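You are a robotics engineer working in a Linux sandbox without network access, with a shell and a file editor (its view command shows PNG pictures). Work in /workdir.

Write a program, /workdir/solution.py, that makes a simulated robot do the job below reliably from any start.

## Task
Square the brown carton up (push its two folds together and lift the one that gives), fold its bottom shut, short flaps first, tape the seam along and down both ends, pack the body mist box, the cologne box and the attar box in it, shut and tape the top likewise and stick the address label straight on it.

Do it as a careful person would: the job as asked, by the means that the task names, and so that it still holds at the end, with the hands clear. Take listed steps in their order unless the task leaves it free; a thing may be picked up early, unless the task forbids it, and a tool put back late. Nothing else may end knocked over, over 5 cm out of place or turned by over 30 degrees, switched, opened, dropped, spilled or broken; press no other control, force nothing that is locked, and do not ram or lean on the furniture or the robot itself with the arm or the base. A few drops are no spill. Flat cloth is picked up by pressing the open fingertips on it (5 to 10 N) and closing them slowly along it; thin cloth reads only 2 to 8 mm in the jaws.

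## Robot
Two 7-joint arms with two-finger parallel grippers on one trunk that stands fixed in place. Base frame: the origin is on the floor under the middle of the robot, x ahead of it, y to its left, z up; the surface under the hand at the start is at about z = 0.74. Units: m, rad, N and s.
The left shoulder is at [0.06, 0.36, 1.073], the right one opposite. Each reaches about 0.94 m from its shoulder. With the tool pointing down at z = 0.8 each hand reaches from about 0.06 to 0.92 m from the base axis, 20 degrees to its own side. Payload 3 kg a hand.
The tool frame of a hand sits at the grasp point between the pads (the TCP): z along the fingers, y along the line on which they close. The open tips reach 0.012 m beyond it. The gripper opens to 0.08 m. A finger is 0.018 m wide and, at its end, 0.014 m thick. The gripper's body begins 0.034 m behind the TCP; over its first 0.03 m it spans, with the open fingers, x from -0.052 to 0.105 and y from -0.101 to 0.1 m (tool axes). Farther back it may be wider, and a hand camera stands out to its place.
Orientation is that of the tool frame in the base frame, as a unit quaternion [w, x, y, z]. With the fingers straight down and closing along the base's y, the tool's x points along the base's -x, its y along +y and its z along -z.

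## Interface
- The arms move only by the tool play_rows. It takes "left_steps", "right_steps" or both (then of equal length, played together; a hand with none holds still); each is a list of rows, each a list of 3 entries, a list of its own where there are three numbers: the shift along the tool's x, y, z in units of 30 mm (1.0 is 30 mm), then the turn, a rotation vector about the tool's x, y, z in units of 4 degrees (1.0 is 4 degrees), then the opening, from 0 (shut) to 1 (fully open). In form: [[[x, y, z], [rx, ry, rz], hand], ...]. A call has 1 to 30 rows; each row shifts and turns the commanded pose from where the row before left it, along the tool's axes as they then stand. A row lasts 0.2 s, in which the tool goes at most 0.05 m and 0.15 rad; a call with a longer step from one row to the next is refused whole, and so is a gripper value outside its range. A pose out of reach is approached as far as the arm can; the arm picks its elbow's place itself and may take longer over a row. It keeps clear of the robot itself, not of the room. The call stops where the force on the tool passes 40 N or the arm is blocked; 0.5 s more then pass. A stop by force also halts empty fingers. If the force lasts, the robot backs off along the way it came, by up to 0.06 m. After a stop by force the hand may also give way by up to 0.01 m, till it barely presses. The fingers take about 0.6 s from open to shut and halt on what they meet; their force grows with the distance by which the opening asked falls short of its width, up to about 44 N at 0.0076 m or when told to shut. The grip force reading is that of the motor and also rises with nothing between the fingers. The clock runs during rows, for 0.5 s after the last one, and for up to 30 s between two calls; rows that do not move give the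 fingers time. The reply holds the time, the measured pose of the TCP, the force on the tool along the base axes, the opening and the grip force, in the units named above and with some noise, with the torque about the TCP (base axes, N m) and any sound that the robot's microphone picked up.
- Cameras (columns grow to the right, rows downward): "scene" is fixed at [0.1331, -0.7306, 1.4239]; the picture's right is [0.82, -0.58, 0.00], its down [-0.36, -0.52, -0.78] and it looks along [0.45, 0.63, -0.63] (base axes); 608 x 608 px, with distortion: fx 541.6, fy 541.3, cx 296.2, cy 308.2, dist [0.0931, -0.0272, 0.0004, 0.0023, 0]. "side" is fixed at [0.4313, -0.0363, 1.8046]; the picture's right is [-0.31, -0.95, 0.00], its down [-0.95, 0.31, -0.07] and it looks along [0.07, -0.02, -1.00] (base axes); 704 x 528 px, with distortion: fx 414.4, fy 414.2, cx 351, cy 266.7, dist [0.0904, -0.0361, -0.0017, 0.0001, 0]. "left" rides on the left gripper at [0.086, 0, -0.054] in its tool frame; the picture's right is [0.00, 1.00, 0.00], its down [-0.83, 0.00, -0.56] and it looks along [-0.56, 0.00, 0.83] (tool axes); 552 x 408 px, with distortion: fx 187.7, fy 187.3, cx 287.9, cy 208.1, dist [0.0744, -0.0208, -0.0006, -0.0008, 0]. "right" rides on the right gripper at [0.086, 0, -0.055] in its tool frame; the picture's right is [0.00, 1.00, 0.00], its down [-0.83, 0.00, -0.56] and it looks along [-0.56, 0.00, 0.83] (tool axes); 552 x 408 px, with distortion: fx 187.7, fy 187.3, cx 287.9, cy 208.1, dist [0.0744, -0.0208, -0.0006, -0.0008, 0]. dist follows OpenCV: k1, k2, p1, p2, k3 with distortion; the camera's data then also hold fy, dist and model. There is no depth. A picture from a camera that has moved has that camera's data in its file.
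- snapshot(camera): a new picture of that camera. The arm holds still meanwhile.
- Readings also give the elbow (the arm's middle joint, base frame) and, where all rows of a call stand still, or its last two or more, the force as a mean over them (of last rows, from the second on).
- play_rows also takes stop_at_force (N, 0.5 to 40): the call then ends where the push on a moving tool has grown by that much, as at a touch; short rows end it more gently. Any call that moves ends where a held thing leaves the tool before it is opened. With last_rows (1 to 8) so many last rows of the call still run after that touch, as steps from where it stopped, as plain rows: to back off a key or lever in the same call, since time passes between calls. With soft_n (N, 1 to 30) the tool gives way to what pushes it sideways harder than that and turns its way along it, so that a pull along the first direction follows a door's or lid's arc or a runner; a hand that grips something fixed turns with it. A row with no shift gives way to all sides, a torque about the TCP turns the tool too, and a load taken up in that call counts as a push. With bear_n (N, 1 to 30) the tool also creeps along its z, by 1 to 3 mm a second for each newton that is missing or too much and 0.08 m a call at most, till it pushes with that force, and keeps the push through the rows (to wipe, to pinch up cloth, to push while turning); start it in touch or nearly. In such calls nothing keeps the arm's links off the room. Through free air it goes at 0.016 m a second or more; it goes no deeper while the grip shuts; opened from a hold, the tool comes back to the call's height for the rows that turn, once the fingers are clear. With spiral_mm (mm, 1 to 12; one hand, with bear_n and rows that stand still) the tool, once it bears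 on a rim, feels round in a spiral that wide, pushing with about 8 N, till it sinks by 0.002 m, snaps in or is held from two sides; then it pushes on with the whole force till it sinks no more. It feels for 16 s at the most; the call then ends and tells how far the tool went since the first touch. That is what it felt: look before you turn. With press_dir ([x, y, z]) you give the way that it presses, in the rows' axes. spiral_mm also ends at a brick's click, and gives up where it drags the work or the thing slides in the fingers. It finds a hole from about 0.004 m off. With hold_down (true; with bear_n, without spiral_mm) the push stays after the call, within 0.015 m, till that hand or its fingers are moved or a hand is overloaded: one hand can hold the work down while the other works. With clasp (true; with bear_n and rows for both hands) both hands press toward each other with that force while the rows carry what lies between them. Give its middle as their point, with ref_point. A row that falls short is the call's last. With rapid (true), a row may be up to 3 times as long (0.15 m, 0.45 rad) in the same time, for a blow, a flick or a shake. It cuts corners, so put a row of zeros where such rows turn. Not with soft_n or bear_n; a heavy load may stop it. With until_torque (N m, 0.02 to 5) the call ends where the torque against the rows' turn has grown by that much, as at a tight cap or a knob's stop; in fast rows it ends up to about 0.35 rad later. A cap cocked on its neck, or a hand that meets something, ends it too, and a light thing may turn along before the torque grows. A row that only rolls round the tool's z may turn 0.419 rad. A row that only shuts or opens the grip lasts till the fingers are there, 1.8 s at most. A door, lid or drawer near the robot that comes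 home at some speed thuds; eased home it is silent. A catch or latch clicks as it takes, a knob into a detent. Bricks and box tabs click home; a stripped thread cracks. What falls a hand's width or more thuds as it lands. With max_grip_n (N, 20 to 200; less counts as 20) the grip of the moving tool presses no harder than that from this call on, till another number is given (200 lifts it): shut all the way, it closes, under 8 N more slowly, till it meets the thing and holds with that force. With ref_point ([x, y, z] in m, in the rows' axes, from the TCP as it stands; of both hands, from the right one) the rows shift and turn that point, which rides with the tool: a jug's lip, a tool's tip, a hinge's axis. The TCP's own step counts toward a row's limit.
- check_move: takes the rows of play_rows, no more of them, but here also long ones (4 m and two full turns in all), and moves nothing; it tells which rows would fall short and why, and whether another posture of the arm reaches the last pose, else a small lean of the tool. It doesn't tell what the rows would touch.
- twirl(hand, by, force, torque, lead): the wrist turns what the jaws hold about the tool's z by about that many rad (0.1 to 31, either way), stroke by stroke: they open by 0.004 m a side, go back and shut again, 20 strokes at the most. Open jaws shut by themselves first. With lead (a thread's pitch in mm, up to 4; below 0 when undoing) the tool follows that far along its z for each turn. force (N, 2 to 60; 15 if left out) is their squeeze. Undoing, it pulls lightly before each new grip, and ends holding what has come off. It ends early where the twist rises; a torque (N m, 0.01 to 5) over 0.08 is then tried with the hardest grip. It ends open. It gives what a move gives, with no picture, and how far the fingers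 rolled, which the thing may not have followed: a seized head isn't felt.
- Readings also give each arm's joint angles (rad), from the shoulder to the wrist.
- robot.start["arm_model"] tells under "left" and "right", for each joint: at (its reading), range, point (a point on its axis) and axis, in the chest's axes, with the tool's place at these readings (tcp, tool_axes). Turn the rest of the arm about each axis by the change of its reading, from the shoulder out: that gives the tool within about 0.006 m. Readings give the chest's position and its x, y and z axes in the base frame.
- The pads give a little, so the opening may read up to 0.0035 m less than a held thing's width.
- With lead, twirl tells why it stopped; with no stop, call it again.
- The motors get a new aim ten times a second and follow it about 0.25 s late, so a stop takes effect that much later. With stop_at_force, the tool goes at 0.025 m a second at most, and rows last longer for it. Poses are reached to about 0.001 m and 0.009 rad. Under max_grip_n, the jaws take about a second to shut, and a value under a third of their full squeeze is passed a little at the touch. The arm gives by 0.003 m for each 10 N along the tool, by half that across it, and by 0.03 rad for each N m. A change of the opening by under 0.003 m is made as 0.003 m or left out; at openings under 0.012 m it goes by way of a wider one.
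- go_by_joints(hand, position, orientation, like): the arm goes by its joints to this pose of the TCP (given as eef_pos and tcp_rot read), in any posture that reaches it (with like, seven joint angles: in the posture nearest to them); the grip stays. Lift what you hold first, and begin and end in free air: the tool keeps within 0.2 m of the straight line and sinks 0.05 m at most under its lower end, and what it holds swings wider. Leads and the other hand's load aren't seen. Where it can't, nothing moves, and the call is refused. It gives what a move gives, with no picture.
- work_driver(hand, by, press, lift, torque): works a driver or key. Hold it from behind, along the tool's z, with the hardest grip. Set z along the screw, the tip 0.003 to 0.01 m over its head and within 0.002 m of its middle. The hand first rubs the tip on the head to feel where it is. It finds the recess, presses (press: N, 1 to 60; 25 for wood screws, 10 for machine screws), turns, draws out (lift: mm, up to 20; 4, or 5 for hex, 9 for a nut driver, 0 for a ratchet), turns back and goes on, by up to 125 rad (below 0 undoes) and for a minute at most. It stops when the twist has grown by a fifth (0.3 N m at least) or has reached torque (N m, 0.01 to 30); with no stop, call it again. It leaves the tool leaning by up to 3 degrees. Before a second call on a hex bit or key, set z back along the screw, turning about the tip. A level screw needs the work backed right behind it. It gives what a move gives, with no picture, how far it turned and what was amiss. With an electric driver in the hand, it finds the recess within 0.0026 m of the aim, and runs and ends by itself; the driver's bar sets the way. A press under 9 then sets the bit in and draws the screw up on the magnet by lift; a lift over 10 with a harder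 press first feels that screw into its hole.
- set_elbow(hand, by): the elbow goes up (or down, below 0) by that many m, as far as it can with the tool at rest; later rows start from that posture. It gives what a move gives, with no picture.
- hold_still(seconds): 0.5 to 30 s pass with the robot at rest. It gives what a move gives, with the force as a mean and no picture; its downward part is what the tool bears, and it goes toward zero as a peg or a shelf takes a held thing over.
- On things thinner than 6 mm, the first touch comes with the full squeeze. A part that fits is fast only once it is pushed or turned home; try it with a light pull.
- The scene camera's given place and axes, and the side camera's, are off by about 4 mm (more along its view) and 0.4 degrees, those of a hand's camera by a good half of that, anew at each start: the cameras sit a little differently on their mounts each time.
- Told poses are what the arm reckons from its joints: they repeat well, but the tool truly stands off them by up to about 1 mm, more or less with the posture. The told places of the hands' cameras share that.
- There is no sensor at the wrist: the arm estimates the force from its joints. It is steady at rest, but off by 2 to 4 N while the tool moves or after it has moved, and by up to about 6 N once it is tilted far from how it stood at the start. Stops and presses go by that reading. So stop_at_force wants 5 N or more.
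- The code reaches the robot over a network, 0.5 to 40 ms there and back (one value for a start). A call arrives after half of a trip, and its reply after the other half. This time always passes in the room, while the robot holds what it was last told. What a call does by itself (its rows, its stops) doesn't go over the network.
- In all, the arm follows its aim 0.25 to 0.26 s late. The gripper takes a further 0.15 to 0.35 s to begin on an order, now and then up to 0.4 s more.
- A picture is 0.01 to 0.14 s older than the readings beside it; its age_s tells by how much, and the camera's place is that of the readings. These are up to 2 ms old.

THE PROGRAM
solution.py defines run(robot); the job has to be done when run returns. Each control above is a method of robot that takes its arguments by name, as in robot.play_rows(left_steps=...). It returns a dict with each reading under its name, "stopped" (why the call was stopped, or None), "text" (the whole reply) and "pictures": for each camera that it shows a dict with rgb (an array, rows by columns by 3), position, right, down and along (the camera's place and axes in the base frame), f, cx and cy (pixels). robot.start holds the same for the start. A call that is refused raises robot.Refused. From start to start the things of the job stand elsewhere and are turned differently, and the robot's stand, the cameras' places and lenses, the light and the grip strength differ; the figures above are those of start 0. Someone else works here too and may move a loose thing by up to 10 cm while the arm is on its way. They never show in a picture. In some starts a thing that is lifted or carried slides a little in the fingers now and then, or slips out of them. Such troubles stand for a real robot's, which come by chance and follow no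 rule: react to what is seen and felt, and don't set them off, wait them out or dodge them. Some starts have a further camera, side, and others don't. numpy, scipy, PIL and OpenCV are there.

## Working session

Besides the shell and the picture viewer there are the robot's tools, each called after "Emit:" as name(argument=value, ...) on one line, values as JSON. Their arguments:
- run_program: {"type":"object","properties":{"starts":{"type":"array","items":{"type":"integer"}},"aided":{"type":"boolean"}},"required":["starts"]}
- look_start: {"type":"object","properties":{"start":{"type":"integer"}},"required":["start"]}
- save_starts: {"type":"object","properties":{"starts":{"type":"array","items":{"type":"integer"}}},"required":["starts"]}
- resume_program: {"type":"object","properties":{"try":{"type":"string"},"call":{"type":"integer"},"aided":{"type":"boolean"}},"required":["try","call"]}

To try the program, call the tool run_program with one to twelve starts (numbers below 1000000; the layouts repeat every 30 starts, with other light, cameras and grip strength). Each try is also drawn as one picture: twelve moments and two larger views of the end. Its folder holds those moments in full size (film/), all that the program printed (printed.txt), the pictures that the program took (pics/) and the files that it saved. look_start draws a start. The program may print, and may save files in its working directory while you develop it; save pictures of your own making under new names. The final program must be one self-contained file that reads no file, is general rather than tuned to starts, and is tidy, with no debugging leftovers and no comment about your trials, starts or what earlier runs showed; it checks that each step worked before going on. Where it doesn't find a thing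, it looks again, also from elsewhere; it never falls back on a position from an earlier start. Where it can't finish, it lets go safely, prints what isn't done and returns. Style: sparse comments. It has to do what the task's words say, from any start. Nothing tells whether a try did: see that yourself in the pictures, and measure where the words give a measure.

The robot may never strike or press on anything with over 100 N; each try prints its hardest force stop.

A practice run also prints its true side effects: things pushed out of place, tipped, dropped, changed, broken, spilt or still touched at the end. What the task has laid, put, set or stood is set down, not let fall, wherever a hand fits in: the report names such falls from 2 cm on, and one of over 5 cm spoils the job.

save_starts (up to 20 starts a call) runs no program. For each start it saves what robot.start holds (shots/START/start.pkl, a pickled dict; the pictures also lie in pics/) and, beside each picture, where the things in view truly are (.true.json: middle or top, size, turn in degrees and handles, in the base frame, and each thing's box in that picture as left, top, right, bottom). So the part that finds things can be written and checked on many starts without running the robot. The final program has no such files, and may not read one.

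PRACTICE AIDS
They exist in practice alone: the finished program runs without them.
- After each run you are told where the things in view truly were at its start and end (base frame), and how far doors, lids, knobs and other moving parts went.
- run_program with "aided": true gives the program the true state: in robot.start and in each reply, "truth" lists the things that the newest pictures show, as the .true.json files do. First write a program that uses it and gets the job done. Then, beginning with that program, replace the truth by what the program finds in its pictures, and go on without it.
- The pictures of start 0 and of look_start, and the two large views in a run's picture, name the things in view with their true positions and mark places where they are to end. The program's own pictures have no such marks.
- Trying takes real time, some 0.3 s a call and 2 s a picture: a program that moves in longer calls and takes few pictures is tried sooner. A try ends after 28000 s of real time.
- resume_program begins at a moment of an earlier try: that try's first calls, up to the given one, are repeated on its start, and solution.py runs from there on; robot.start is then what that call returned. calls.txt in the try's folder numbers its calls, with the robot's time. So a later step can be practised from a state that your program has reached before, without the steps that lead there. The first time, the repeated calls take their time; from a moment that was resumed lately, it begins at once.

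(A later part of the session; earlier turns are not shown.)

```bash
cd /workdir && cat src/e_poses.py src/i_keys.py src/h_scene.py
```

```text
# ---------------------------------------------------------------- the things, and how the hands meet them
# The standing carton's frame has x along the seam, toward where the tape ends, and lies at the height of its rim.
# A pair holds the left and the right hand's pose.

TABLE = 0.74
CARD, FLAP = 0.0035, 0.0705
INNER = vec(0.1, 0.07, 0)
OUTER = INNER + CARD
SIDES = -X, X, -Y, Y
UPENDED, UPRIGHT = TABLE + 0.168, TABLE + 0.1
SHUT = 0.0055
TIP = 0.012
FLAT = vec(0.167, 0.12, 0)
BOX = vec(0.05, 0.026, 0.018)
LABEL = vec(0.038, 0.04, 0)
FEEDER = 0.075
HUB = vec(0.0356, 0.0093, 0.054)
ROLLER = vec(0.1363, -0.0485, 0.029)
GUN_GRIP = pose((-0.04, -0.0175, 0.029), down(0))
GUN_SHAPE = np.vstack([balls(np.linspace((-0.14, -0.0175, 0.029), (-0.03, -0.0175, 0.029), 6), 0.017),
                       balls([HUB + (0.03 * cos(a), 0.03 * sin(a), -0.025) for a in range(0, 360, 45)], 0.032),
                       balls(np.linspace((0.02, -0.04, 0.029), (0.13, -0.04, 0.029), 4), 0.029)])
BOX_SHAPE = balls(grid([-0.032, 0, 0.032], [-0.008, 0.008], [0.018]), 0.021)
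LABEL_GRIP = pose((0.032, -0.031, FEEDER), axes((-cos(38), 0, -sin(38)), -Y))


def rectangle(half, z):
    return vec((-1, -1, 0), (1, -1, 0), (1, 1, 0), (-1, 1, 0)) * half + Z * z


def hoops(*outlines):
    return balls(np.vstack([np.linspace(c, np.roll(c, -1, 0), 9).reshape(-1, 3) for c in outlines]), 0)


def carton_shape(rim):
    return hoops(*(rectangle(OUTER, z) for z in (TABLE - rim + 0.02, TABLE - rim + 0.07, FLAP)))


def on_flap(out, angle, along, off=0.0):
    """A point on the flap at the side `out`, folded in by that angle, `off` its inner face."""
    hinge = out * INNER + Z * CARD * abs(out[1])
    return hinge + (Z * cos(angle) - out * sin(angle)) * along + (out * cos(angle) + Z * sin(angle)) * off


def tips_at(point, out, tilt):
    """The hand leans toward `out` by tilt, with its camera on that side."""
    return pose(point, axes(-Z * cos(tilt) - out * sin(tilt), out * cos(tilt) - Z * sin(tilt))) @ shift(z=-TIP)


def corners_at(point, out, tilt):
    """The leading corners of both fingertips at a point."""
    return tips_at(point, out, tilt) @ shift(0.009 if tilt <= 90 else -0.009)


def dragging(height):
    return vec(*(tips_at(out * 0.095 + Z * height, out, 0) for out in (-X, X)))


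def at_folds(gap_width):
    return vec(corners_at(vec(-0.166 - gap_width, 0, 0.0035), -X, 8), corners_at(vec(0.165 + gap_width, 0, 0.0085), X, 20))


def lifting_fold(angle):
    return vec(at_folds(0)[0], corners_at(vec(0.03 + 0.135 * cos(angle), 0, 0.004 + 0.14 * sin(angle)), X, 20))


def between_folds(angle, tilts=(90, 90), gap_width=0.0):
    """The hands at the two folds of the carton, which is open by that angle, in the frame of the line between them."""
    half = math.hypot(0.1 + 0.07 * cos(angle), 0.07 * sin(angle)) + gap_width
    return vec(*(corners_at(out * half, out, tilt) for out, tilt in zip((-X, X), tilts)))


def pushing(inside, height, tilt=0):
    """The back of one finger of each open hand on a short flap, the other finger outside the wall."""
    hand = turn(X, -tilt) @ pose(Z * TIP, axes(-Z, -Y))
    return vec(*(pose(out * (INNER[0] - inside + 0.056) + (0, -0.03 * sin(tilt), height + 0.009 * sin(tilt))) @ hand
                 for out in (-X, X)))


def pinching(height):
    return vec(*(tips_at(vec(0.05, 0.072, 0) * s + Z * (0.044 + height), X * s, 15) for s in (-1, 1)))


def on_edge(out, angle):
    return tips_at(on_flap(out, angle, FLAP, CARD), out, np.interp(angle, (-30, 0, 56, 90), (50, 45, 42, 27)) + 5 * out[1])


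def splaying(axis, angle):
    tilt = np.interp(angle, (-100, -50, 16), (-10, 0, 30 if axis[1] else 10))
    return vec(*(tips_at(on_flap(out, angle, 0.058, -0.009 * abs(cos(angle + tilt))), out, tilt) for out in (-axis, axis)))


def raising(angle):
    return vec(*(corners_at(on_flap(out, angle, FLAP, CARD) - Z * 0.014, out, tilt) for out, tilt in ((-Y, 0), (Y, 22))))


def clasping(gap_width, tilt):
    """The open fingers astride two opposite upright edges, in the frame of the line between them."""
    return vec(*(corners_at(out * (0.1106 + gap_width) + Z * math.copysign(0.009, 90 - tilt), out, tilt) for out in (-X, X)))


def rolling(along, height, facing, slope, depth=0.0):
    """The hand with the gun, whose roller is pressed `depth` into a point of the seam's plane."""
    centre = vec(along, 0, SHUT + height) + vec(cos(facing), 0, sin(facing)) * (depth - 0.014)
    return pose(centre, axes(Y, vec(cos(slope), 0, sin(slope)))) @ pose(-ROLLER) @ GUN_GRIP


def box_grip(offset=0.036, roll=0, pitch=0):
    return shift(offset, 0, 0.034) @ turn(X, roll) @ turn(Y, pitch) @ pose(r=axes(-Z, X))


def box_in(along, roll, pitch, floor):
    """A box lies across the carton with one end just over the floor: the hand does not fit in any deeper."""
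    box = pose(r=Rotation.from_rotvec(np.radians([-pitch, roll, 0])).as_matrix() @ rot(Z, -90))
    corner = min(rectangle(BOX, 0), key=lambda c: apply(box, c)[2])
    low, hand = apply(box, corner), box @ box_grip()
    return shift(along + corner[1] - low[0], -0.028 - hand[1, 3], TABLE - UPRIGHT + floor - low[2]) @ hand


def labelling(height, back=0.0):
    return pose((0.031, -0.005, SHUT + height), axes((0, -cos(18), -sin(18)), X)) @ shift(z=-0.07 - back)


FOLD_LINE = shift(z=-0.0455) @ turn(Z, 38) @ turn(X, -90)
OVERBEND = 134
ON_SHORT_FLAPS = pose((0, -0.035, 0.0075), axes(-Z, -Y))
ON_SEAM = pose((0.03, 0, SHUT + 0.0023), axes(-Z, X - Y)) @ turn(Y, -15) @ shift(z=-TIP)
BESIDE_SEAM = tips_at(vec(-0.02, -0.045, SHUT + 0.0045), -Y, 30)
ON_LABEL = tips_at(vec(0, 0.013, SHUT + 0.004), -Y, 25)
BOX_PLACES = box_in(0.063, -18, 21, 0.008), box_in(-0.063, 18, 21, 0.008), box_in(0, 0, 25, 0.007)
# The roller's way: along the seam, height over the top, the direction in which it presses, the gun's slope.
UP_FIRST_END = [(-0.1035, -0.05, 0, -65), (-0.1035, -0.025, 0, -65), (-0.1035, -0.008, 0, -65), (-0.1035, 0, 0, -65),
                (-0.1035, 0, -45, -65), (-0.1035, 0, -90, -65), (-0.09, 0, -90, -65), (-0.07, 0, -90, -65)]
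ALONG_SEAM = [(along, 0, -90, np.interp(along, (-0.07, -0.04, 0.07), (-65, -80, -142))) for along in np.linspace(-0.05, 0.09, 8)]
DOWN_SECOND_END = [(0.1035, 0, -90, -142), (0.1035, 0, -135, -142), (0.1035, 0, -180, -142), (0.1035, -0.008, -180, -142),
                   (0.1035, -0.028, -180, -142), (0.1035, -0.05, -180, -142)]
CUTTING = [(0.1035, -0.05, -180, slope) for slope in range(-136, -119, 3)]


# ---------------------------------------------------------------- what each stage asks of the arms
# A key holds, for one hand or both, a pose in the carton's frame and the shape of the hand with its load.

def pair_keys(opening, *pairs):
    return [{hand: (t, hand_shape(opening)) for hand, t in zip(HANDS, pair)} for pair in pairs]


def room_for(frame, keys):
    return np.vstack([moved(frame @ t, shape) for key in keys for t, shape in key.values()])


# The line between two opposite upright edges, about which the carton is turned over: before and after.
DIAGONAL = shift(z=-0.051) @ turn(Z, 31.75)
TURNED_DIAGONAL = shift(z=-0.041) @ turn(Z, -31.75) @ turn(X, 180)
WITH_GUN = np.vstack([hand_shape(0.02), moved(inv(GUN_GRIP), GUN_SHAPE)])
FLAT_SHAPE = hoops(rectangle(FLAT, 0.005), rectangle(FLAT * 0.6, 0.005))
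RISING_SHAPE = hoops(*(rectangle(FLAT, z) for z in (0.005, 0.04, FEEDER)))
OVERBENT_SHAPE = hoops(*(apply(turn(Z, 38), vec((-0.075, 0, z), (0.073, -0.145, z), (0.075, 0, z), (-0.073, 0.145, z)))
                         for z in (-0.15, -0.093, FLAP)))
SPLAYED_SHAPE = np.vstack([carton_shape(UPRIGHT), hoops(*(rectangle(OUTER + out * FLAP, 0) for out in (X, Y)))])
DRAGGING = pair_keys(0.07, dragging(0.005), dragging(0.1))
SQUEEZING = pair_keys(0.05, at_folds(0.014), above(at_folds(0.014), 0.1), lifting_fold(25))
ERECTING = pair_keys(0.05, FOLD_LINE @ between_folds(OVERBEND), FOLD_LINE @ between_folds(60, gap_width=0.02))
CARRYING = pair_keys(0.06, pinching(0))
FOLDING = pair_keys(0.08, pushing(-0.02, 0.045), pushing(0.024, -0.024))
SHUTTING = pair_keys(0.08, (ON_SHORT_FLAPS, on_edge(Y, -10)), (ON_SHORT_FLAPS, on_edge(Y, 56)),
                     (on_edge(-Y, -15), on_edge(Y, 56)), (on_edge(-Y, 28), on_edge(Y, 88))) + [
    {L: (left, hand_shape(0.08)), R: (rolling(*point), WITH_GUN)}
    for left, point in ((ON_SEAM, (*UP_FIRST_END[0], -0.02)), (ON_SEAM, UP_FIRST_END[0]), (ON_SEAM, UP_FIRST_END[-1]),
                        (BESIDE_SEAM, DOWN_SECOND_END[-1]), (BESIDE_SEAM, (*CUTTING[2], -0.03)))]
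LIFTING = pair_keys(0.036, *(DIAGONAL @ clasping(width, 76) for width in (0, 0.025)))
LOWERING = pair_keys(0.036, *(TURNED_DIAGONAL @ clasping(width, 104) for width in (0, 0.025)))
PACKING = pair_keys(0.04, *(splaying(axis, angle) for axis in (X, Y) for angle in (16, -90)), pushing(-0.08, 0.02, 20),
                    pushing(0.024, -0.02, 20), raising(-65), raising(15)) + [{L: (t, hand_shape(0.06))} for t in BOX_PLACES] + CARRYING
LABELLING = pair_keys(0.03, (ON_LABEL, labelling(0)), (ON_LABEL, labelling(0, 0.04)))
AT_BOX = [{L: (shift(z=-back), hand_shape(0.07))} for back in (0, 0.06, 0.12, 0.25)]
# For each stage: the height of the rim, the yaws to choose from, the keys, and the carton's shape.
STAGES = {"erect": (UPENDED, range(-144, -111, 8), ERECTING + FOLDING + CARRYING, OVERBENT_SHAPE),
          "bottom": (UPENDED, range(-200, -111, 8), SHUTTING + LIFTING + CARRYING, carton_shape(UPENDED)),
          "turned": (UPRIGHT, range(-84, -51, 8), LOWERING + CARRYING, carton_shape(UPRIGHT)),
          "pack": (UPRIGHT, range(-152, -95, 8), PACKING, SPLAYED_SHAPE),
          "top": (UPRIGHT, range(-200, -111, 8), SHUTTING + LABELLING + CARRYING, carton_shape(UPRIGHT))}
SPLAYED = -50, -50, -40, -40
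PACKING_GRIPS = vec(*(turn(Z, yaw) @ box_grip() for yaw in (0, 180)))
PARKING_GRIPS = vec(*(turn(Z, yaw) @ box_grip(offset, roll, pitch)
                      for pitch, offset, roll, yaw in grid((0, -25, 25), (0, 0.03, -0.03), (0, 15, -15), (0, 180))))


# ---------------------------------------------------------------- the scene

class Scene:
    """Where the things are, as the hand cameras last saw them."""

    def __init__(self, arms):
        self.arms = arms
        self.places, self.mounts = {}, {}
        self.near, self.left, self.bare = XS[0], YS[-1], None
        self.carton, self.skew, self.flaps = None, 0.0, np.zeros(4)

    def shoot(self, *hands):
        pictures = []
        for hand in hands:
            picture = Picture(self.arms.robot.snapshot(camera=hand)["pictures"][hand], self.arms.measured(hand))
            if len(self.mounts.setdefault(hand, [])) < 3 and self.arms.width(hand) > 0.0795:
                self.mounts[hand] += mount_errors(picture)
            pictures.append(picture.correct(np.median(self.mounts[hand] or [0 * X], 0), self.arms.width(hand)))
        return pictures

    def see_table(self, pictures):
        bare = ndimage.binary_opening(plan_view(pictures, "table", 0) > 0.4, iterations=2)
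        parts, count = ndimage.label(bare)
        if not count:
            raise Failed("the table was not found")
        self.bare = parts == np.bincount(parts[bare]).argmax()
        self.near = np.percentile(XS[self.bare.argmax(0)[self.bare.any(0)]], 30)
        self.left = np.percentile(YS[::-1][self.bare[:, ::-1].argmax(1)[self.bare.any(1)]], 60)

    def see(self, name, pictures, within=9.0):
        """Measures a thing where it was, or else searches for it within that distance. True if it is there."""
        patches, yaws, colour, faces = LOOKS[name]
        sightings = [(p, colour, lying(faces)) for p in pictures]
        allowed = (XS[:, None] > self.near) & (YS < self.left)
        if name in self.places:
            allowed &= around(self.places[name], within)
        if name in BOXES and "tape gun" in self.places:
            allowed &= ~around(self.places["tape gun"] @ shift(-0.04), 0.12)
        guess, score = spot(pictures, patches, yaws, allowed)
        if score < (0.3 if name in BOXES else 0.7):
            return False
        tries = [fit(sightings, guess + Z * yaw, (0.01, 0.01, 10)) for yaw in ((0, -45, 45, 90) if name in BOXES else (0,))]
        (x, y, yaw), quality = max(tries, key=lambda result: result[1])
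        if quality < 0.35:
            return False
        self.places[name] = flat_pose(x, y, TABLE, yaw)
        if name == "label":
            self.places["feeder"] = self.places[name]
        return True

    def survey(self, names, hands=HANDS):
        """Looks over the table from one place after another until all these things are found."""
        pictures, missing = [], list(names)
        for k, (x, *sides) in enumerate(((0.42, 0.2, -0.36), (0.56, 0.36, -0.56), (0.62, 0.1, -0.25), (0.4, 0, -0.65))):
            ahead = max(0.1, self.near + 0.3 - x)
            self.arms.reach(**{h: viewing((x, y, 1.2), (x + ahead, 0.85 * y, TABLE), X)
                               for h, y in zip(HANDS, sides) if h in hands}, grip=0.08)
            pictures += self.shoot(*hands)
            if not self.places:
                self.see_table(pictures)
            if k:
                missing = [name for name in missing if not self.see(name, pictures)]
                if not set(missing) - {"leaflet"}:
                    return
        raise Failed("not found: " + ", ".join(missing))

    def see_carton(self, pictures):
        rim = self.carton[2, 3]
        sightings = [(p, "card", standing(rim)) for p in pictures]
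        yaw = yaw_of(self.carton)
        found = spot(pictures, plain_patches("card", OUTER, 0, rim - TABLE), yaw + np.arange(-40, 41, 8), around(self.carton, 0.15))
        tries = [fit(sightings, [*guess, self.skew, *self.flaps], (0.008, 0.008, 4, 4, 12, 12, 12, 12))
                 for guess in ((*self.carton[:2, 3], yaw), found[0])]
        (x, y, yaw, skew, *flaps), quality = max(tries, key=lambda result: result[1])
        if quality > 0.5:
            self.carton, self.skew, self.flaps = flat_pose(x, y, rim, yaw), skew, vec(*flaps)
        return quality > 0.5

    def measure_carton(self, hands=HANDS):
        """Looks at the standing carton from its sides, and notes what else has moved."""
        pictures = []
        for ahead, aside, height in (0.08, 0.27, 0.4), (0.2, 0.2, 0.4), (0.1, 0.3, 0.5):
            middle = vec(*self.carton[:2, 3], TABLE + 0.06)
            eyes = {h: vec(np.clip(middle[0] + ahead, 0.45, 0.68), middle[1] + SIDE[h] * (aside + 0.05 * (len(hands) == 1)), TABLE + height) for h in hands}
            self.arms.reach(**{h: viewing(eye, middle + Z * 0.08, middle - eye + Z * height) for h, eye in eyes.items()}, grip=0.08)
            pictures += self.shoot(*hands)
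            if len(pictures) > 1 and self.see_carton(pictures):
                return pictures
        raise Failed("the carton does not stand as it should")

    def blocks(self, *without):
        return [(place @ middle, half) for name, place in self.places.items() if name not in without
                for middle, half in BULK.get(name, [])] + ARM_BASES

    def around_box(self, name):
        return self.blocks(name) + ([] if self.carton is None else carton_blocks(self.carton, self.flaps))

    def rate(self, frames, keys, body=None, blocks=None):
        """How well the keys, given in each of the frames, are reached clear of the things and the other arm. 1 is ample."""
        frames = np.reshape(frames, (-1, 4, 4))
        blocks = self.blocks("flat carton", *BOXES) if blocks is None else blocks
        shape = np.vstack([room_for(pose(), keys)] + ([] if body is None else [body]))
        scores = np.minimum(1, [clearance(moved(frame, shape), blocks) / 0.015 for frame in frames])
        for key in keys:
            hopeful, links = scores > -1, []
            if not hopeful.any():
                break
            for hand, (t, _) in key.items():
                joints, margins = self.arms.chains[hand].postures(frames[hopeful] @ t)
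                scores[hopeful] = np.minimum(scores[hopeful], margins / 0.25)
                links.append(self.arms.chains[hand].links(joints))
            if len(links) == 2:
                apart = np.linalg.norm(links[0][:, :, None] - links[1][:, None], axis=3)
                apart[:, :4, :4] = 1
                scores[hopeful] = np.minimum(scores[hopeful], (apart.min((1, 2)) - GIRTH) / 0.025)
        return np.maximum(scores, -1)

    def way(self, start, goal, body):
        """A way along the table, bowed toward the robot as far as it takes to pass the things."""
        blocks = self.blocks("flat carton", *BOXES)
        ways = [[shift(-bow * sin(180 * f)) @ blend(start, goal, f) for f in np.linspace(0, 1, 13)] for bow in (0, 0.025, 0.05, 0.08)]
        return max(ways, key=lambda way: min(0.012, clearance(moved(way[1:-1], body), blocks)))

    def stands(self, rim, yaws):
        """Places where the carton could stand on the table."""
        places = grid((0.008, 0.025, 0.045, 0.07, 0.1, 0.13), np.arange(-0.26, 0.11, 0.03), yaws)
        return vec(*(flat_pose(self.near + 0.1 * abs(cos(yaw)) + 0.07 * abs(sin(yaw)) + x, y, rim, yaw) for x, y, yaw in places))

    def parking(self, name, grip, room, later):
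        """A spot of bare table outside the room, where the box can be put with that grip and later be taken from."""
        blocks = self.around_box(name)
        room = room[room[:, 2] - room[:, 3] < TABLE + 0.06]
        on_table = ndimage.binary_erosion(ndimage.binary_closing(self.bare, iterations=14), iterations=13)
        frames = vec(*(flat_pose(XS[i], YS[j], TABLE, yaw) for i, j in 6 * np.argwhere(on_table[::6, ::6])
                       if XS[i] < 0.86 and YS[j] > 0 for yaw in range(0, 360, 45)))
        scores = vec(*(min(clearance(room, [(t @ shift(z=BOX[2]), BOX)]), clearance(moved(t, BOX_SHAPE), blocks)) for t in frames))
        best = np.argsort(-scores)[:max(60, np.sum(scores > 0.04))]
        frames, scores = frames[best], np.minimum(1, (scores[best] - 0.015) / 0.025)
        again = np.max([self.rate(frames @ g, AT_BOX, blocks=self.blocks(name, "flat carton") + later) for g in PACKING_GRIPS], 0)
        return choose(frames, np.min([scores, again, self.rate(frames @ grip, AT_BOX, blocks=blocks)], 0), self.places[name])


def around(place, radius):
    return np.hypot(XS[:, None] - place[0, 3], YS - place[1, 3]) < radius


def choose(frames, scores, start):
    """The best of the frames, the nearer to start the better."""
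    return frames[np.argmax(scores - [d + 0.1 * a for d, a in (gap(start, frame) for frame in frames)])]


def carton_blocks(carton, flaps):
    spread = FLAP * np.sin(np.radians(np.maximum(0, np.negative(flaps)))).reshape(2, 2).max(1)
    return [(carton @ shift(z=-0.1), OUTER + Z * 0.1), (carton @ shift(z=FLAP / 2), OUTER + (*spread, FLAP / 2))]
```

```bash
cd /workdir && cat src/dev.py mk.sh l.sh v.sh; W=200 ./l.sh '==|@|!' 037_start0
```

```text
# ---- DEV
import time as _time, pickle as _pickle, sys as _sys, traceback as _tb, zlib as _z, base64 as _b64
np.set_printoptions(precision=4, suppress=True, linewidth=200)
_LOG = open("log.txt", "w"); _REC = open("rec.pkl", "wb"); _T0 = _time.time()
_RESUME = None; _UPTO = 99; _STRICT = False; _PEEK = ()
def log(*a):
    print(*a, file=_LOG); _LOG.flush()
def _where(n=2):
    f = _sys._getframe(); out = []
    while f:
        if isinstance(f.f_locals.get('self'), (Job, Roller, Scene)) and f.f_code.co_name not in ('attempt', 'shoot') and f.f_code.co_name[0] not in '_<': out.append(f.f_code.co_name)
        f = f.f_back
    return '.'.join(out[:n])
class Spy:
    def __init__(s, robot):
        s._r = robot; s.start = robot.start; s.Refused = robot.Refused; s.n = 0; s.truth = {}; s.fresh = set(); s.seen = {}; s.k = 0; s.last = robot.start; s.take(robot.start); s.brief(); s.tag = ''
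    def take(s, r):
        if r.get("truth"):
            s.fresh = set()
            for t in r["truth"]:
                n = t["name"].replace("brown carton ", ""); s.truth[n] = t; s.fresh.add(n)
    def __getattr__(s, name):
        f = getattr(s._r, name)
        def g(**kw):
            s.n += 1
            try: r = f(**kw)
            except s.Refused as e:
                log(f"!#{s.n} {name} REFUSED {e}"); raise
            s.take(r)
            if "clock" in r:
                s.last = r; w = _where()
                _pickle.dump((name, kw, {**{k: v for k, v in r.items() if k != "pictures"}, 'call': s.n, 'where': w}), _REC); _REC.flush()
                extra = [l[:140] for l in r["text"].split("\n") if not l.startswith(("left_", "right_", "chest", "clock", "left joints", "right joints", "stops so far"))]
                hs = [h for h in (L, R) if h + "_steps" in kw or kw.get("hand") == h] or [L, R]
                bad = any(not e.startswith('heard') or 'thud' in e for e in extra)
                log(f"{'!' * bad}#{s.n} {w}{'/J' * (name == 'go_by_joints')} t={r['clock']}", *[f"{h[0].upper()}{r[h+'_eef_pos']} F{np.round(r[h+'_wrist_force']).astype(int).tolist()} w{r[h+'_grip_width']}".replace(", ", ",") for h in hs], *extra, s.brief())
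            return r
        return g
    def brief(s):
        out = []
        for n in sorted(s.fresh, key=lambda n: n.split()[1:2] + [n]):
            t = s.truth[n]
            if "now" in t: k, x, v = "".join(w[0] for w in n.split()[:2]), vec(t['now'] / 2.5), f"{t['now']:.0f}"
            else:
                c = t.get('centre', t.get('top')); k = n.replace("brown ", "").replace("red tape ", "").replace("address ", "")[:6]
                x = vec(*np.array(c) / 0.0015, t.get('yaw', 0) / 1.5, t.get('tilt', 0) / 1.5); v = f"{np.round(np.array(c) * 1000).astype(int).tolist()}y{t.get('yaw'):.0f}t{t.get('tilt')}".replace(" ", "")
            if k in ("bw", "lw", "inside"):
                if k == "inside" or "right wall" in s.fresh: continue
                a = t['now'] if k == 'lw' else 180 - t['now']; k, x, v = "rw", vec(a / 2.5), f"{a:.0f}"
            if n in ("label feeder", "carton leaflet"): k = n[-6:]
            if k not in s.seen: s.seen[k] = x
            if np.abs(s.seen[k] - x).max() > 1: out.append(f"{k}={v}"); s.seen[k] = x
        return "| " + " ".join(out) if out else ""
    def snapshot(s, camera, tag=None):
        r = s.__getattr__("snapshot")(camera=camera); p = dict(r["pictures"][camera]); s.k += 1; tag = tag or _where()
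        name = f"d{s.k:03d}_{tag}_{camera}"
        cv2.imwrite(name + ".png", p.pop("rgb")[:, :, ::-1]); p["truth"] = dict(s.truth); p["fresh"] = set(s.fresh); p["call"] = s.n
        if camera in HANDS: p['tool'] = s.job.arms.measured(camera); p['opening'] = s.job.arms.width(camera); sc = s.job.scene; p['belief'] = (sc.carton, sc.skew, sc.flaps.copy(), dict(sc.places))
        _pickle.dump(p, open(name + ".pkl", "wb")); log("pic", s.k, tag, camera, s.brief())
        return r
def _true(T, n):
    k = {'flat carton': 'brown carton', 'tape gun': 'red tape gun', 'label': 'address label', 'leaflet': 'carton leaflet'}.get(n, n)
    if k not in T: return None
    F = flat_pose(*T[k]['centre'], T[k]['yaw'] + 90 * ('box' in n))
    return F @ shift(0.07) if n == 'flat carton' else F
def _fmt(K): return f'({K[0,3]:.3f},{K[1,3]:.3f},{yaw_of(K):.0f})'
def _err(K, T): return '' if T is None else f' err {(K[0,3]-T[0,3])*1000:.0f},{(K[1,3]-T[1,3])*1000:.0f},{wrap(yaw_of(K)-yaw_of(T),180):.1f}'
_see, _see_carton, _fit, _spot = Scene.see, Scene.see_carton, fit, spot; _Q = []
def fit(*a):
    r = _fit(*a); _Q.append(f'{r[1]:.2f}'); return r
def spot(*a):
    r = _spot(*a); _Q.append(f's{r[1]:.2f}'); return r
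def _see2(self, name, *a, **k):
    _Q.clear(); r = _see(self, name, *a, **k)
    log('@see', name, *_Q, _fmt(self.places[name]) + _err(self.places[name], _true(self.arms.robot.truth, name)) if r else 'NOT SEEN'); return r
def _see_carton2(self, *a, **k):
    _Q.clear(); r = _see_carton(self, *a, **k); t = self.arms.robot.truth.get('inside')
    log('@carton', self.arms.robot.k, *_Q, _fmt(self.carton) + _err(self.carton, t and flat_pose(*t['top'], t['yaw'])) + f' skew {self.skew:.0f} {self.flaps.round().astype(int).tolist()}' if r else 'NOT SEEN'); return r
Scene.see, Scene.see_carton = _see2, _see_carton2
def run(robot):
    spy = Spy(robot); first = 0
    if _RESUME:
        st = _pickle.loads(_z.decompress(_b64.b64decode(_RESUME))); spy.start = st['start']; first = st['k']; spy.n = st['n']; spy.truth = st['truth']; spy.seen = st['seen']
    job = spy.job = Job(spy)
    if _RESUME:
        job.__dict__.update(st['job']); job.scene.__dict__.update(st['scene']); job.arms.__dict__.update(st['arms'])
    strip = lambda r: {k: v for k, v in r.items() if k not in ('pictures', 'truth')}
    for k, (name, step) in list(enumerate(job.steps()))[first:_UPTO]:
        job.arms.last = strip(job.arms.last); but = lambda o, *n: {a: b for a, b in o.__dict__.items() if a not in n}
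        open(f'state{k:02d}.z', 'wb').write(_z.compress(_pickle.dumps(dict(k=k, n=spy.n, start=strip(spy.start), truth=spy.truth, seen=spy.seen, job=but(job, 'arms', 'scene'), scene=but(job.scene, 'arms'), arms=but(job.arms, 'robot', 'chains')))))
        log(f'== {k} {name} call {spy.n} real {_time.time() - _T0:.0f}', *([s[0] + _fmt(v) for s, v in job.stands.items()] if k == 1 else []))
        def traced():
            try: step()
            except Failed as e:
                log('!FAILED', str(e)[:100], [f.name for f in _tb.extract_tb(e.__traceback__)][1:-2]); spy.snapshot('scene', 'fail')
                if _STRICT: raise KeyError(e)
                raise
        try: job.attempt(traced)
        except (Failed, KeyError, robot.Refused) as e:
            print('Stopped at', k, name, str(e)[:100]); log('!STOP', k, repr(e)[:100]); return
        except Exception:
            log('!CRASH', _tb.format_exc()); raise
        if k in _PEEK: spy.snapshot('scene', f'after{k}')
    job.arms.rest(*HANDS); log('== done real', round(_time.time() - _T0))
#!/bin/bash
# mk.sh "py settings" [rundir step] : dev build; prints the call number to resume from
cd /workdir; cat src/[a-w]_*.py src/dev.py > solution.py; echo "$1" >> solution.py
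if [ -n "$2" ]; then python3 - <<F
import zlib,base64,pickle,glob
d=glob.glob('runs/$2*')[0]; b=open(f'{d}/state{$3:02d}.z','rb').read(); print(d,'call',pickle.loads(zlib.decompress(b))['n']); open('solution.py','a').write(f'_RESUME={base64.b64encode(b)!r}\n')
F
fi
python3 -m py_compile solution.py
#!/bin/bash
# l.sh [regex] [run prefix] : log lines (default: steps, vision, troubles)
cd /workdir; r=${2:-$(ls runs | tail -1 | cut -c1-3)}
for d in runs/$r*; do echo "--- $d"; grep -E "${1:-^[=@!]}" $d/log.txt | sed -E 's/([LR])\[[^]]*\] F/\1/g; s/ w0\.0[78][0-9]*//g; s/ w0\.0/ w/g; s/ t=[0-9.]*//' | cut -c1-${W:-190}; done
#!/bin/bash
# v.sh cols scale [glob] : montage of latest run's debug pictures
cd /workdir; d=$(ls -d runs/* | tail -1); echo $d; rm -f tmp/a.png; python3 tools/mont.py tmp/a.png $1 $2 $(ls $d/${3:-d*}.png)
--- runs/037_start0
== 0 finding the things call 0 real 0
@see tape gun s0.69 NOT SEEN
@see label s0.92 0.90 (0.634,-0.086,-77) err -2,-1,-0.3
@see leaflet s0.86 0.75 (0.920,-0.250,-97)
@see flat carton s0.82 0.74 (0.513,-0.216,-76) err -2,-1,0.2
@see body mist box s0.49 0.55 0.29 0.56 0.06 (0.403,0.088,57) err -3,-1,-0.2
@see cologne box s0.49 0.80 0.33 0.74 0.36 (0.662,0.144,13) err -3,1,-4.4
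@see attar box s0.60 0.89 0.20 0.86 0.12 (0.522,0.047,63) err -3,-1,0.9
@see tape gun s0.77 0.76 (0.470,-0.477,13) err 1,-0,0.0
== 1 squaring the carton up call 11 real 43 b(0.437,0.010,-144) e(0.462,0.010,-144) t(0.505,0.070,-176) p(0.492,0.070,-144) t(0.480,0.070,-84)
@see flat carton s0.86 0.88 (0.514,-0.217,-75) err -1,-2,0.6
@see body mist box s0.72 0.74 0.37 0.77 0.27 (0.405,0.089,57) err -1,0,0.2
@see cologne box s0.70 0.98 0.34 0.10 0.33 (0.665,0.143,17) err 0,-0,0.2
@see attar box s0.67 0.93 0.10 0.10 0.10 (0.525,0.049,61) err 0,1,-0.8
@see flat carton s0.88 0.86 (0.455,-0.015,-99) err -1,-1,-0.1
== 2 folding the short bottom flaps call 83 real 187
@carton 17 s0.29 0.65 0.65 (0.455,0.012,-145) err 2,6,-1.2 skew 6 [-4, 6, 5, -5]
== 3 shutting and taping the bottom call 92 real 202
!#94 measure_carton.settle L[1,-1,-2] R[0,1,0] heard: thud | lb=97 rb=90 carton=[431,116,861]y-110t90
@carton 20 s0.34 0.12 0.42 NOT SEEN
@carton 22 s0.35 0.11 0.58 (0.496,0.092,-111) err -2,0,-0.5 skew -0 [92, 82, 1, -2]
@carton 24 s0.39 0.63 0.63 (0.434,0.011,-144) err -4,2,0.1 skew -2 [93, 83, 2, -5]
@carton 26 s0.48 0.56 0.57 (0.441,0.005,-148) err -3,6,-0.6 skew 2 [93, 90, 94, 91]
@see tape gun s0.93 0.90 (0.469,-0.477,13) err -0,-0,0.1
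!FAILED the hand did not come down on the flaps ['shut']
!STOP 3 KeyError(Failed('the hand did not come down on the flaps'))
```

```bash
cd /workdir && W=220 ./l.sh '^.?#(8[3-9]|9[0-5]) ' 037_start0; W=220 ./l.sh 'roll|tape|hold|touch' 037_start0
```

```text
--- runs/037_start0
#84 measure_carton.fold_short L[0,0,-2] R[0,0,0] 
#87 fold_short L[0,0,-1] R[1,0,-1] 
#88 fold_short/J R[1,0,0] 
#89 fold_short L[0,0,-1] R[-1,1,1] 
#90 fold_short L[-1,-2,4] R[3,2,7] | lb=151 rb=154 carton=[415,67,861]y-143t90 rw=90
#91 fold_short L[-5,-3,-1] R[4,4,-1] | lb=172 carton=[412,66,984]y-143t91
#93 measure_carton.settle L[-4,-4,-2] R[5,3,0] | carton=[413,66,1014]y-143t91
!#94 measure_carton.settle L[1,-1,-2] R[0,1,0] heard: thud | lb=97 rb=90 carton=[431,116,861]y-110t90
#95 measure_carton.settle/J R[-2,0,0] 
--- runs/037_start0
@see tape gun s0.69 NOT SEEN
@see tape gun s0.77 0.76 (0.470,-0.477,13) err 1,-0,0.0
#132 hold.fold_long L[1,0,9] w446 | fb=86
#133 hold.fold_long L[1,0,8] w446 | bb=89
#134 hold.fold_long L[1,-1,10] w446 | fb=90
#135 hold.fold_long L[0,0,13] w446 
#136 hold.fold_long L[0,0,15] w446 
#137 hold.fold_long L[0,1,17] w446 
#142 hover.tape R[-1,1,0] 
#143 hover.tape R[1,0,1] 
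pic 27 hover.tape right 
@see tape gun s0.93 0.90 (0.469,-0.477,13) err -0,-0,0.1
#145 take.tape R[0,1,0] w595 
#146 take.tape R[-2,0,2] w221 
#147 take.tape R[0,-1,-4] w221 | gun=[470,-477,783]y13t0
#148 touch.tape R[-1,0,-4] w221 | gun=[469,-478,1148]y13t0
#149 touch.tape R[0,3,-5] w221 | gun=[649,135,1105]y-148t90
#150 touch.tape R[0,2,-3] w221 | gun=[649,135,966]y-148t90
#151 touch.tape R[0,3,-2] w221 | gun=[638,128,967]y-148t90
#152 touch.tape R[0,3,-2] w221 
#153 touch.tape R[2,5,-2] w221 | gun=[630,122,966]y-148t90
#154 touch.tape R[6,5,-2] w221 | gun=[628,122,968]y-148t90
#155 roll.tape R[7,6,-2] w221 
#156 roll.tape R[5,5,-4] w221 heard: rip | gun=[628,121,992]y-148t90
#157 roll.tape R[5,5,-4] w221 heard: rip | gun=[627,121,1009]y-148t90
#158 roll.tape R[6,7,-3] w221 | gun=[626,121,1018]y-148t90
#159 roll.tape R[4,3,0] w222 heard: rip | gun=[625,120,1027]y-148t90
#160 roll.tape R[10,9,4] w222 | gun=[621,117,1030]y-148t90
#161 roll.tape R[14,13,16] w229 | carton=[403,58,861]y-148t90 gun=[613,113,1036]y-146t90
#162 roll.tape R[16,16,29] w253 | gun=[599,106,1046]y-143t89
#163 tape.shut L[1,-1,-2] w446 | carton=[332,19,861]y-146t90 gun=[588,96,1028]y-145t89 rw=87
#164 tape.shut L[1,-1,-2] 
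#165 tape.shut/J L[1,-2,-2] 
#166 roll.tape R[0,4,-3] w221 | gun=[552,72,1050]y-144t89
#167 roll.tape R[0,3,-4] w221 | gun=[552,73,1047]y-144t89
#168 roll.tape R[0,3,-3] w221 | gun=[552,73,1044]y-144t89
#169 roll.tape R[0,3,-4] w221 | gun=[552,73,1041]y-144t89
#170 roll.tape R[-1,3,-2] w221 | gun=[516,50,1052]y-131t89
#171 roll.tape R[-1,3,-2] w221 | carton=[328,17,861]y-146t90 gun=[516,49,1050]y-132t89
#172 roll.tape R[-1,3,-2] w221 | gun=[515,48,1047]y-131t89
#173 roll.tape R[0,3,-3] w221 | carton=[326,16,861]y-146t90
#174 roll.tape R[0,4,-3] w221 | carton=[312,7,861]y-145t90 gun=[477,25,1051]y24t89
#175 roll.tape R[-1,3,-3] w221 | gun=[476,25,1049]y24t89
#176 roll.tape R[0,3,-3] w221 | carton=[310,6,861]y-145t90 gun=[475,24,1047]y24t89
#177 roll.tape R[-1,2,-2] w221 | gun=[475,24,1045]y24t89
#178 roll.tape R[0,3,-3] w221 | carton=[298,-2,861]y-145t90 gun=[438,0,1045]y29t89
#179 roll.tape R[0,2,-3] w221 | gun=[437,0,1042]y29t89
#180 roll.tape R[1,2,-2] w221 | gun=[436,-1,1040]y29t89
#181 roll.tape R[1,3,-2] w221 | carton=[296,-4,861]y-145t90 gun=[436,-1,1037]y29t89
#182 roll.tape R[1,2,-3] w221 heard: snap | carton=[279,-15,861]y-144t90 gun=[400,-24,1031]y30t89
#183 tape.shut L[2,-1,-1] 
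#184 hold.tape L[0,0,-1] 
#185 hold.tape L[1,-1,0] 
#186 hold.tape L[0,0,-1] 
#187 hold.tape L[1,-1,0] 
#188 hold.tape L[1,-1,0] 
#189 hold.tape L[1,0,0] 
#190 hold.tape L[1,0,-2] 
```

```bash
cd /workdir && W=200 ./l.sh '==|@carton|!' 037_start13;  W=200 ./l.sh '==|@carton|!' 037_start8; cat src/f_cam.py src/g_looks.py
```

```text
--- runs/037_start13
== 0 finding the things call 0 real 0
== 1 squaring the carton up call 8 real 39 b(0.442,-0.020,-144) e(0.466,0.010,-136) t(0.510,0.100,-176) p(0.497,0.070,-144) t(0.485,0.100,-84)
== 2 folding the short bottom flaps call 78 real 179
@carton 15 s0.27 0.73 0.70 (0.461,0.009,-136) err 4,5,-0.3 skew 6 [-4, 2, 0, -1]
== 3 shutting and taping the bottom call 87 real 193
@carton 18 s0.40 0.71 0.70 (0.452,0.003,-133) err -3,-2,0.7 skew -3 [81, 80, 0, -3]
@carton 20 s0.39 0.65 0.64 (0.440,-0.017,-143) err -6,0,0.5 skew -3 [82, 80, 3, -5]
@carton 22 s0.48 0.47 0.49 NOT SEEN
@carton 23 s0.48 0.69 0.69 (0.450,-0.026,-146) err 1,3,0.5 skew 0 [89, 90, 92, 89]
!FAILED the hand did not come down on the flaps ['shut']
!STOP 3 KeyError(Failed('the hand did not come down on the flaps'))
--- runs/037_start8
== 0 finding the things call 0 real 0
== 1 squaring the carton up call 8 real 41 b(0.491,-0.080,-152) e(0.547,-0.080,-144) t(0.462,0.100,-168) p(0.492,0.070,-144) t(0.505,0.070,-84)
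== 2 folding the short bottom flaps call 70 real 162
@carton 15 s0.29 0.62 0.63 (0.545,-0.081,-144) err 7,3,0.8 skew 5 [-4, -5, -5, -2]
== 3 shutting and taping the bottom call 79 real 176
@carton 18 s0.39 0.69 0.68 (0.526,-0.084,-139) err -6,1,1.8 skew -2 [81, 81, 4, -4]
@carton 20 s0.36 0.72 0.72 (0.490,-0.078,-152) err -6,-1,0.5 skew -3 [81, 80, 3, -3]
@carton 22 s0.49 0.53 0.52 (0.493,-0.086,-155) err -4,5,-0.5 skew 3 [95, 86, 90, 90]
!FAILED the hand did not come down on the flaps ['shut']
!STOP 3 KeyError(Failed('the hand did not come down on the flaps'))


# ---------------------------------------------------------------- pictures

CAMERA_IN_TOOL = pose((0.086, 0, -0.054), axes((-0.562, 0, 0.827), Y))
TABLE_TINT = vec(-0.19, -0.18)
CELL = 0.005
XS, YS = np.arange(0.1, 1.15, CELL), np.arange(-0.95, 0.65, CELL)


class Picture:
    """A hand camera's picture, sorted into the colours of the things."""

    def __init__(self, data, tool):
        self.tool = tool
        self.at = np.array(data["position"], float)
        self.axes = np.column_stack([data["right"], data["down"], data["along"]]).astype(float)
        self.focal, self.centre = vec(data["f"], data.get("fy", data["f"])), vec(data["cx"], data["cy"])
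        self.dist = np.asarray(data.get("dist", np.zeros(5)), float)
        self.masks = {name: cv2.GaussianBlur(np.float32(m), (0, 0), 0.8) for name, m in colours(data["rgb"]).items()}
        self.clear = np.ones(data["rgb"].shape[:2], np.float32)

    def correct(self, mount_error, opening):
        """Puts the camera where it truly is and blanks out the gripper."""
        self.at += self.tool[:3, :3] @ mount_error
        finger = np.vstack([grid([-0.011, 0.011], [-0.002, 0.018], [0.014]), grid([-0.016, 0.016], [0, 0.035], [-0.036])])
        body = grid([-0.02, 0.02], np.linspace(-0.1, 0.1, 9), [-0.031, -0.06])
        for part in finger + Y * opening / 2, (finger + Y * opening / 2) * (1, -1, 1), body:
            cv2.fillConvexPoly(self.clear, cv2.convexHull(np.int32(self.project(apply(self.tool, part)))), 0)
        return self

    def project(self, points):
        q = (np.asarray(points, float) - self.at) @ self.axes
        x, y = np.moveaxis(q[..., :2] / np.maximum(q[..., 2:], 0.01), -1, 0)
        r2 = np.minimum(x * x + y * y, ((self.centre / self.focal) ** 2).sum())
        k1, k2, p1, p2, k3 = self.dist
        gain = 1 + r2 * (k1 + r2 * (k2 + r2 * k3)) + 2 * np.clip(p1 * y + p2 * x, -0.1, 0.1)
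        return np.stack([x * gain + p2 * r2, y * gain + p1 * r2], -1) * self.focal + self.centre

    def shows(self, colour, points):
        """For each point, how much it has the colour and whether it is in view."""
        pixels = self.project(points)
        clear = pick(self.clear, pixels)
        return pick(self.masks[colour], pixels) * clear, clear


def pick(image, pixels):
    return ndimage.map_coordinates(image, [pixels[..., 1], pixels[..., 0]], order=1)


def colours(rgb):
    """The cast is taken from the gripper's grey body at the picture's foot, then more exactly from the table."""
    logs = np.log(cv2.GaussianBlur(np.float32(rgb), (0, 0), 0.8) + 2)
    tint = logs[..., :2] - logs[..., 1:]
    tint -= np.median(tint[-8:, tint.shape[1] // 3:-tint.shape[1] // 3], (0, 1))
    light = logs[..., 1] - math.log(120)
    for radius in 0.12, 0.07, 0.05:
        table = np.linalg.norm(tint - TABLE_TINT, axis=2) < radius
        if table.mean() > 0.02:
            tint -= np.median(tint[table], 0) - TABLE_TINT
            light -= np.median(light[table])
    hue, strength = np.degrees(np.arctan2(tint[..., 1], tint[..., 0])), np.linalg.norm(tint, axis=2)
    from_table = np.linalg.norm(tint - TABLE_TINT, axis=2)

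    def like(low, high, least):
        return (low < hue) & (hue < high) & (strength > least)

    def filled(mask):
        return cv2.morphologyEx(np.uint8(mask), cv2.MORPH_CLOSE, np.ones((5, 5)))

    def glossy(mask):
        core = ndimage.binary_opening(mask, iterations=2)
        return ndimage.binary_dilation(core, iterations=10, mask=filled(mask | glints))

    printed = cv2.morphologyEx(light, cv2.MORPH_TOPHAT, np.ones((7, 7))) > 0.12
    glints = (from_table > 0.1) & (printed | (strength < 0.25) & (light > 0))
    grey = strength < 0.15
    return {"table": from_table < 0.085, "card": like(42, 73, 0.24), "tape": like(48, 73, 0.6), "red": like(-8, 25, 0.5),
            "crimson": glossy(like(-35, 22, 0.25)), "yellow": glossy(like(74, 110, 0.2)),
            "navy": glossy(like(-150, -85, 0.18) & (from_table > 0.11)),
            "white": filled(grey & (light > 0)), "dark": grey & (light < -0.05), "black": grey & (light < -0.3)}


def viewing(eye, target, fingers):
    """The tool pose whose camera looks from eye at target, with the fingers on the given side."""
    along = unit(np.subtract(target, eye))
    return pose(eye, axes(along, np.cross(fingers, along))) @ inv(CAMERA_IN_TOOL)


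def share(pictures, colour, points):
    """For each point, the share of the pictures that show the colour there."""
    has, clear = np.sum([p.shows(colour, points) for p in pictures], 0)
    return has / np.maximum(clear, 1)


def plan_view(pictures, colour, height, xs=XS, ys=YS):
    return share(pictures, colour, np.stack(np.broadcast_arrays(xs[:, None], ys, TABLE + height), -1))


def spot(pictures, patches, yaws, allowed):
    """Searches the allowed cells for patches of (colour, weight, height, points). Returns x, y, yaw and the score."""
    if not allowed.any():
        return np.zeros(3), 0.0
    cells = math.ceil(max(np.linalg.norm(p[3], axis=1).max() for p in patches) / CELL)
    window = tuple(slice(max(0, k.min() - cells), k.max() + cells + 1) for k in np.nonzero(allowed))
    xs, ys = XS[window[0]], YS[window[1]]
    views = {key: plan_view(pictures, *key, xs, ys) for key in {(colour, height) for colour, _, height, _ in patches}}
    bins = (np.arange(-cells, cells + 2) - 0.5) * CELL
    best = -9, 0, 0, 0
    for yaw in yaws:
        score = np.where(allowed[window], 0, -9.0)
        for colour, weight, height, points in patches:
            kernel = np.histogram2d(*(rot(Z, yaw)[:2, :2] @ points.T), bins)[0] * weight / len(points)
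            score += cv2.filter2D(views[colour, height], -1, kernel, borderType=cv2.BORDER_CONSTANT)
        i, j = np.unravel_index(score.argmax(), score.shape)
        best = max(best, (score[i, j], xs[i], ys[j], yaw))
    return vec(*best[1:]), best[0]


def rims(faces):
    along = np.linspace(0.04, 0.96, 14)[:, None]
    return faces[:, :, None] * (1 - along) + np.roll(faces, -1, 1)[:, :, None] * along


def outline_errors(picture, colour, faces, variants, reach):
    """Along the outline of some quadrangles: how far out the colour ends, whether it does, and how variants move it."""
    pixels = picture.project(rims(faces))
    tangents = np.gradient(pixels, axis=2)
    normals = tangents[..., ::-1] * (1, -1) / (np.linalg.norm(tangents, axis=-1, keepdims=True) + 1e-9)
    normals *= np.sign(((pixels - pixels.mean((1, 2), keepdims=True)) * normals).sum((2, 3), keepdims=True))
    outside = picture.clear.copy()
    for face, corners in zip(pixels, picture.project(faces)):
        cv2.fillPoly(outside, [np.int32(np.concatenate([corners[:, None], face], 1).reshape(-1, 2).round())], 0)
    use = (pick(outside, pixels + 2 * normals) > 0.7) & (pick(outside, pixels + 4 * normals) > 0.9)
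    use &= (pick(picture.clear, pixels - 4 * normals) > 0.9) & (np.linalg.norm(tangents, axis=-1) > 0.4)
    steps = np.arange(-reach - 3, reach + 3.1, 0.5)
    profile = pick(picture.masks[colour], pixels[use][:, None] + normals[use][:, None] * steps[:, None])
    fall = -ndimage.gaussian_filter1d(profile, 2.5, order=1, mode="nearest")
    at = (fall * (1 - 0.5 * np.abs(steps) / reach))[:, 5:-5].argmax(1) + 5
    before, peak, after = (fall[np.arange(len(at)), at + k] for k in (-1, 0, 1))
    errors = steps[at] + np.clip(0.25 * (after - before) / np.maximum(2 * peak - before - after, 1e-6), -0.5, 0.5)
    found = (peak > 0.06) & (pick(picture.clear, pixels[use] + normals[use] * (errors[:, None] + 2)) > 0.9)
    moves = [((picture.project(rims(v)) - pixels) * normals).sum(-1)[use] for v in variants]
    return np.column_stack([errors, found, *moves])


def fit(sightings, guess, spread):
    """Fits outlines, each given as (picture, colour, shape(*values)). Returns the values and the share that fits."""
    guess, spread = np.asarray(guess, float), np.asarray(spread, float)
    change, quality = np.zeros(len(guess) + 1), 0.0
    for reach in 18, 10, 5, 3:
        values = guess + change[:-1] * spread
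        rows = [outline_errors(picture, colour, shape(*values), [shape(*(values + d)) for d in np.diag(spread / 20)], reach)
                for picture, colour, shape in sightings]
        if sum(map(len, rows)) < 30:
            return guess, 0.0
        rows = np.vstack(rows)
        slopes = np.column_stack([rows[:, 2:] * 20, np.full(len(rows), 0.5)])
        wanted, left = rows[:, 0] + slopes @ change, rows[:, 0]
        for width in reach * np.geomspace(0.8, 0.3, 5):
            weighted = slopes.T * rows[:, 1] / (1 + (left / width) ** 2) ** 2
            change = np.linalg.solve(weighted @ slopes + 2 * np.eye(len(change)), weighted @ wanted)
            left = wanted - slopes @ change
        quality = np.mean(rows[:, 1] * (np.abs(left) < 1.6))
    return guess + change[:-1] * spread, quality


def mount_errors(picture):
    """How far the camera is off its told place on the tool, if the pads of the open fingers show it well."""
    error, quality = fit([(picture, "black", lambda *e: apply(picture.tool, PADS - e))], (0, 0, 0), (0.003, 0.003, 0.003))
    return [error] if quality > 0.5 else []


# ---------------------------------------------------------------- how the things look

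def patch(x0, x1, y0, y1):
    return grid(np.arange(x0 + 0.001, x1, 0.003), np.arange(y0 + 0.001, y1, 0.003))


def frame_patch(half, width):
    points = patch(-half[0] - width, half[0] + width, -half[1] - width, half[1] + width)
    return points[(np.abs(points) > half[:2]).any(1)]


def ring_patch(centre, inner, outer):
    points = patch(-outer, outer, -outer, outer)
    radius = np.linalg.norm(points, axis=1)
    return points[(inner <= radius) & (radius < outer)] + centre[:2]


def plain_patches(colour, half, *heights):
    return [(colour, sign / len(heights), height, points) for height in heights
            for sign, points in ((1, patch(-half[0], half[0], -half[1], half[1])), (-1, frame_patch(half, 0.015)))]


def sleeve(foot, top):
    return np.stack([foot, np.roll(foot, -1, 0), np.roll(top, -1, 0), top], 1)


def cuboid(half, low, high):
    return np.vstack([sleeve(rectangle(half, low), rectangle(half, high)), [rectangle(half, high)]])


def disc(centre, radius):
    rim = vec(*((cos(a), sin(a), 0) for a in range(0, 360, 18))) * radius + centre
    return np.stack([rim[:9], rim[1:10], rim[18:9:-1], rim[:10:-1]], 1)


def lying(faces):
    return lambda x, y, yaw: apply(flat_pose(x, y, TABLE, yaw), faces)


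def standing(rim):
    """The walls and the four upper flaps of the carton, whose end walls may be skewed."""
    def shape(x, y, yaw, skew, *flaps):
        faces = list(sleeve(rectangle(OUTER, TABLE - rim), rectangle(OUTER, CARD / 2)))
        for out, angle in zip(SIDES, flaps):
            along = np.cross(Z, out) * (INNER - 0.003)
            faces.append([on_flap(out, angle, r, CARD / 2) + along * s for r, s in ((0, -1), (0, 1), (FLAP, 1), (FLAP, -1))])
        return apply(flat_pose(x, y, rim, yaw), np.array(faces) @ vec(X, (-sin(skew), cos(skew), 0), Z))
    return shape


PADS = np.vstack([cuboid(vec(0.0078, 0.0052, 0), -0.0051, 0.011) + (-0.0005, y, 0) for y in (-0.045, 0.045)])
BOXES = {"body mist box": "crimson", "cologne box": "yellow", "attar box": "navy"}
# For each thing: the patches and yaws to search for, and the colour and faces of its outline.
LOOKS = {
    "flat carton": (plain_patches("card", FLAT, 0.006), range(-180, 0, 5), "card",
                    np.vstack([cuboid(FLAT, 0, 0.006), cuboid(vec(0.1703, 0.05, 0), 0, 0.006)]) + X * 0.002),
    "tape gun": ([("red", 0.4, 0.035, patch(-0.153, -0.025, -0.028, -0.007)), ("red", 0.3, HUB[2], ring_patch(HUB, 0, 0.036)),
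                  ("card", 0.3, HUB[2], ring_patch(HUB, 0.039, 0.055))], range(-180, 180, 6), "red",
                 np.vstack([cuboid(vec(0.0646, 0.0106, 0), 0.0173, 0.0434) + (-0.088, -0.0178, 0), disc(HUB, 0.0367)])),
    "label": ([("white", 0.5, FEEDER, patch(-0.038, 0.038, -0.04, 0.04)),
               ("dark", 0.5, FEEDER, np.vstack([patch(-0.06, 0.06, 0.043, 0.1), patch(-0.06, -0.042, -0.01, 0.043),
                                               patch(0.042, 0.06, -0.01, 0.043)]))],
              range(-270, 90, 6), "white", rectangle(LABEL, FEEDER)[None]),
    "leaflet": ([("white", 0.4, 0.008, patch(-0.21, 0.21, -0.093, -0.086)), ("table", 0.3, 0, patch(-0.21, 0.21, -0.11, -0.1)),
                 ("white", 0.3, 0.06, patch(-0.21, 0.21, -0.06, -0.045))], range(-130, -50, 3), "white",
                vec(((-0.21, -0.0965, 0), (0.21, -0.0965, 0), (0.21, 0.0965, 0.265), (-0.21, 0.0965, 0.265)))),
    **{name: (plain_patches(colour, BOX, 0, 0.036), range(-90, 90, 9), colour, cuboid(BOX, 0, 0.036))
       for name, colour in BOXES.items()}}
# The room that each thing takes: blocks, given by their middle and half size.
BULK = {"flat carton": [(shift(z=0.005), FLAT + 0.005)],
        "tape gun": [(shift(-0.088, -0.0175, 0.022), (0.066, 0.012, 0.022)), (shift(0.036, 0.003, 0.029), (0.052, 0.06, 0.029)),
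                     (shift(0.115, -0.03, 0.029), (0.04, 0.033, 0.029))],
        "feeder": [(shift(0, 0.043, FEEDER / 2), (0.06, 0.059, FEEDER / 2)), (shift(z=FEEDER), LABEL + 0.002)],
        "leaflet": [(shift(0, 0.016, 0.121) @ turn(X, -36), (0.21, 0.02, 0.17))],
        **{name: [(shift(z=BOX[2]), BOX)] for name in BOXES}}
ARM_BASES = [(shift(0.06, y, 0.9), (0.07, 0.07, 0.25)) for y in (-0.36, 0.36)]
```

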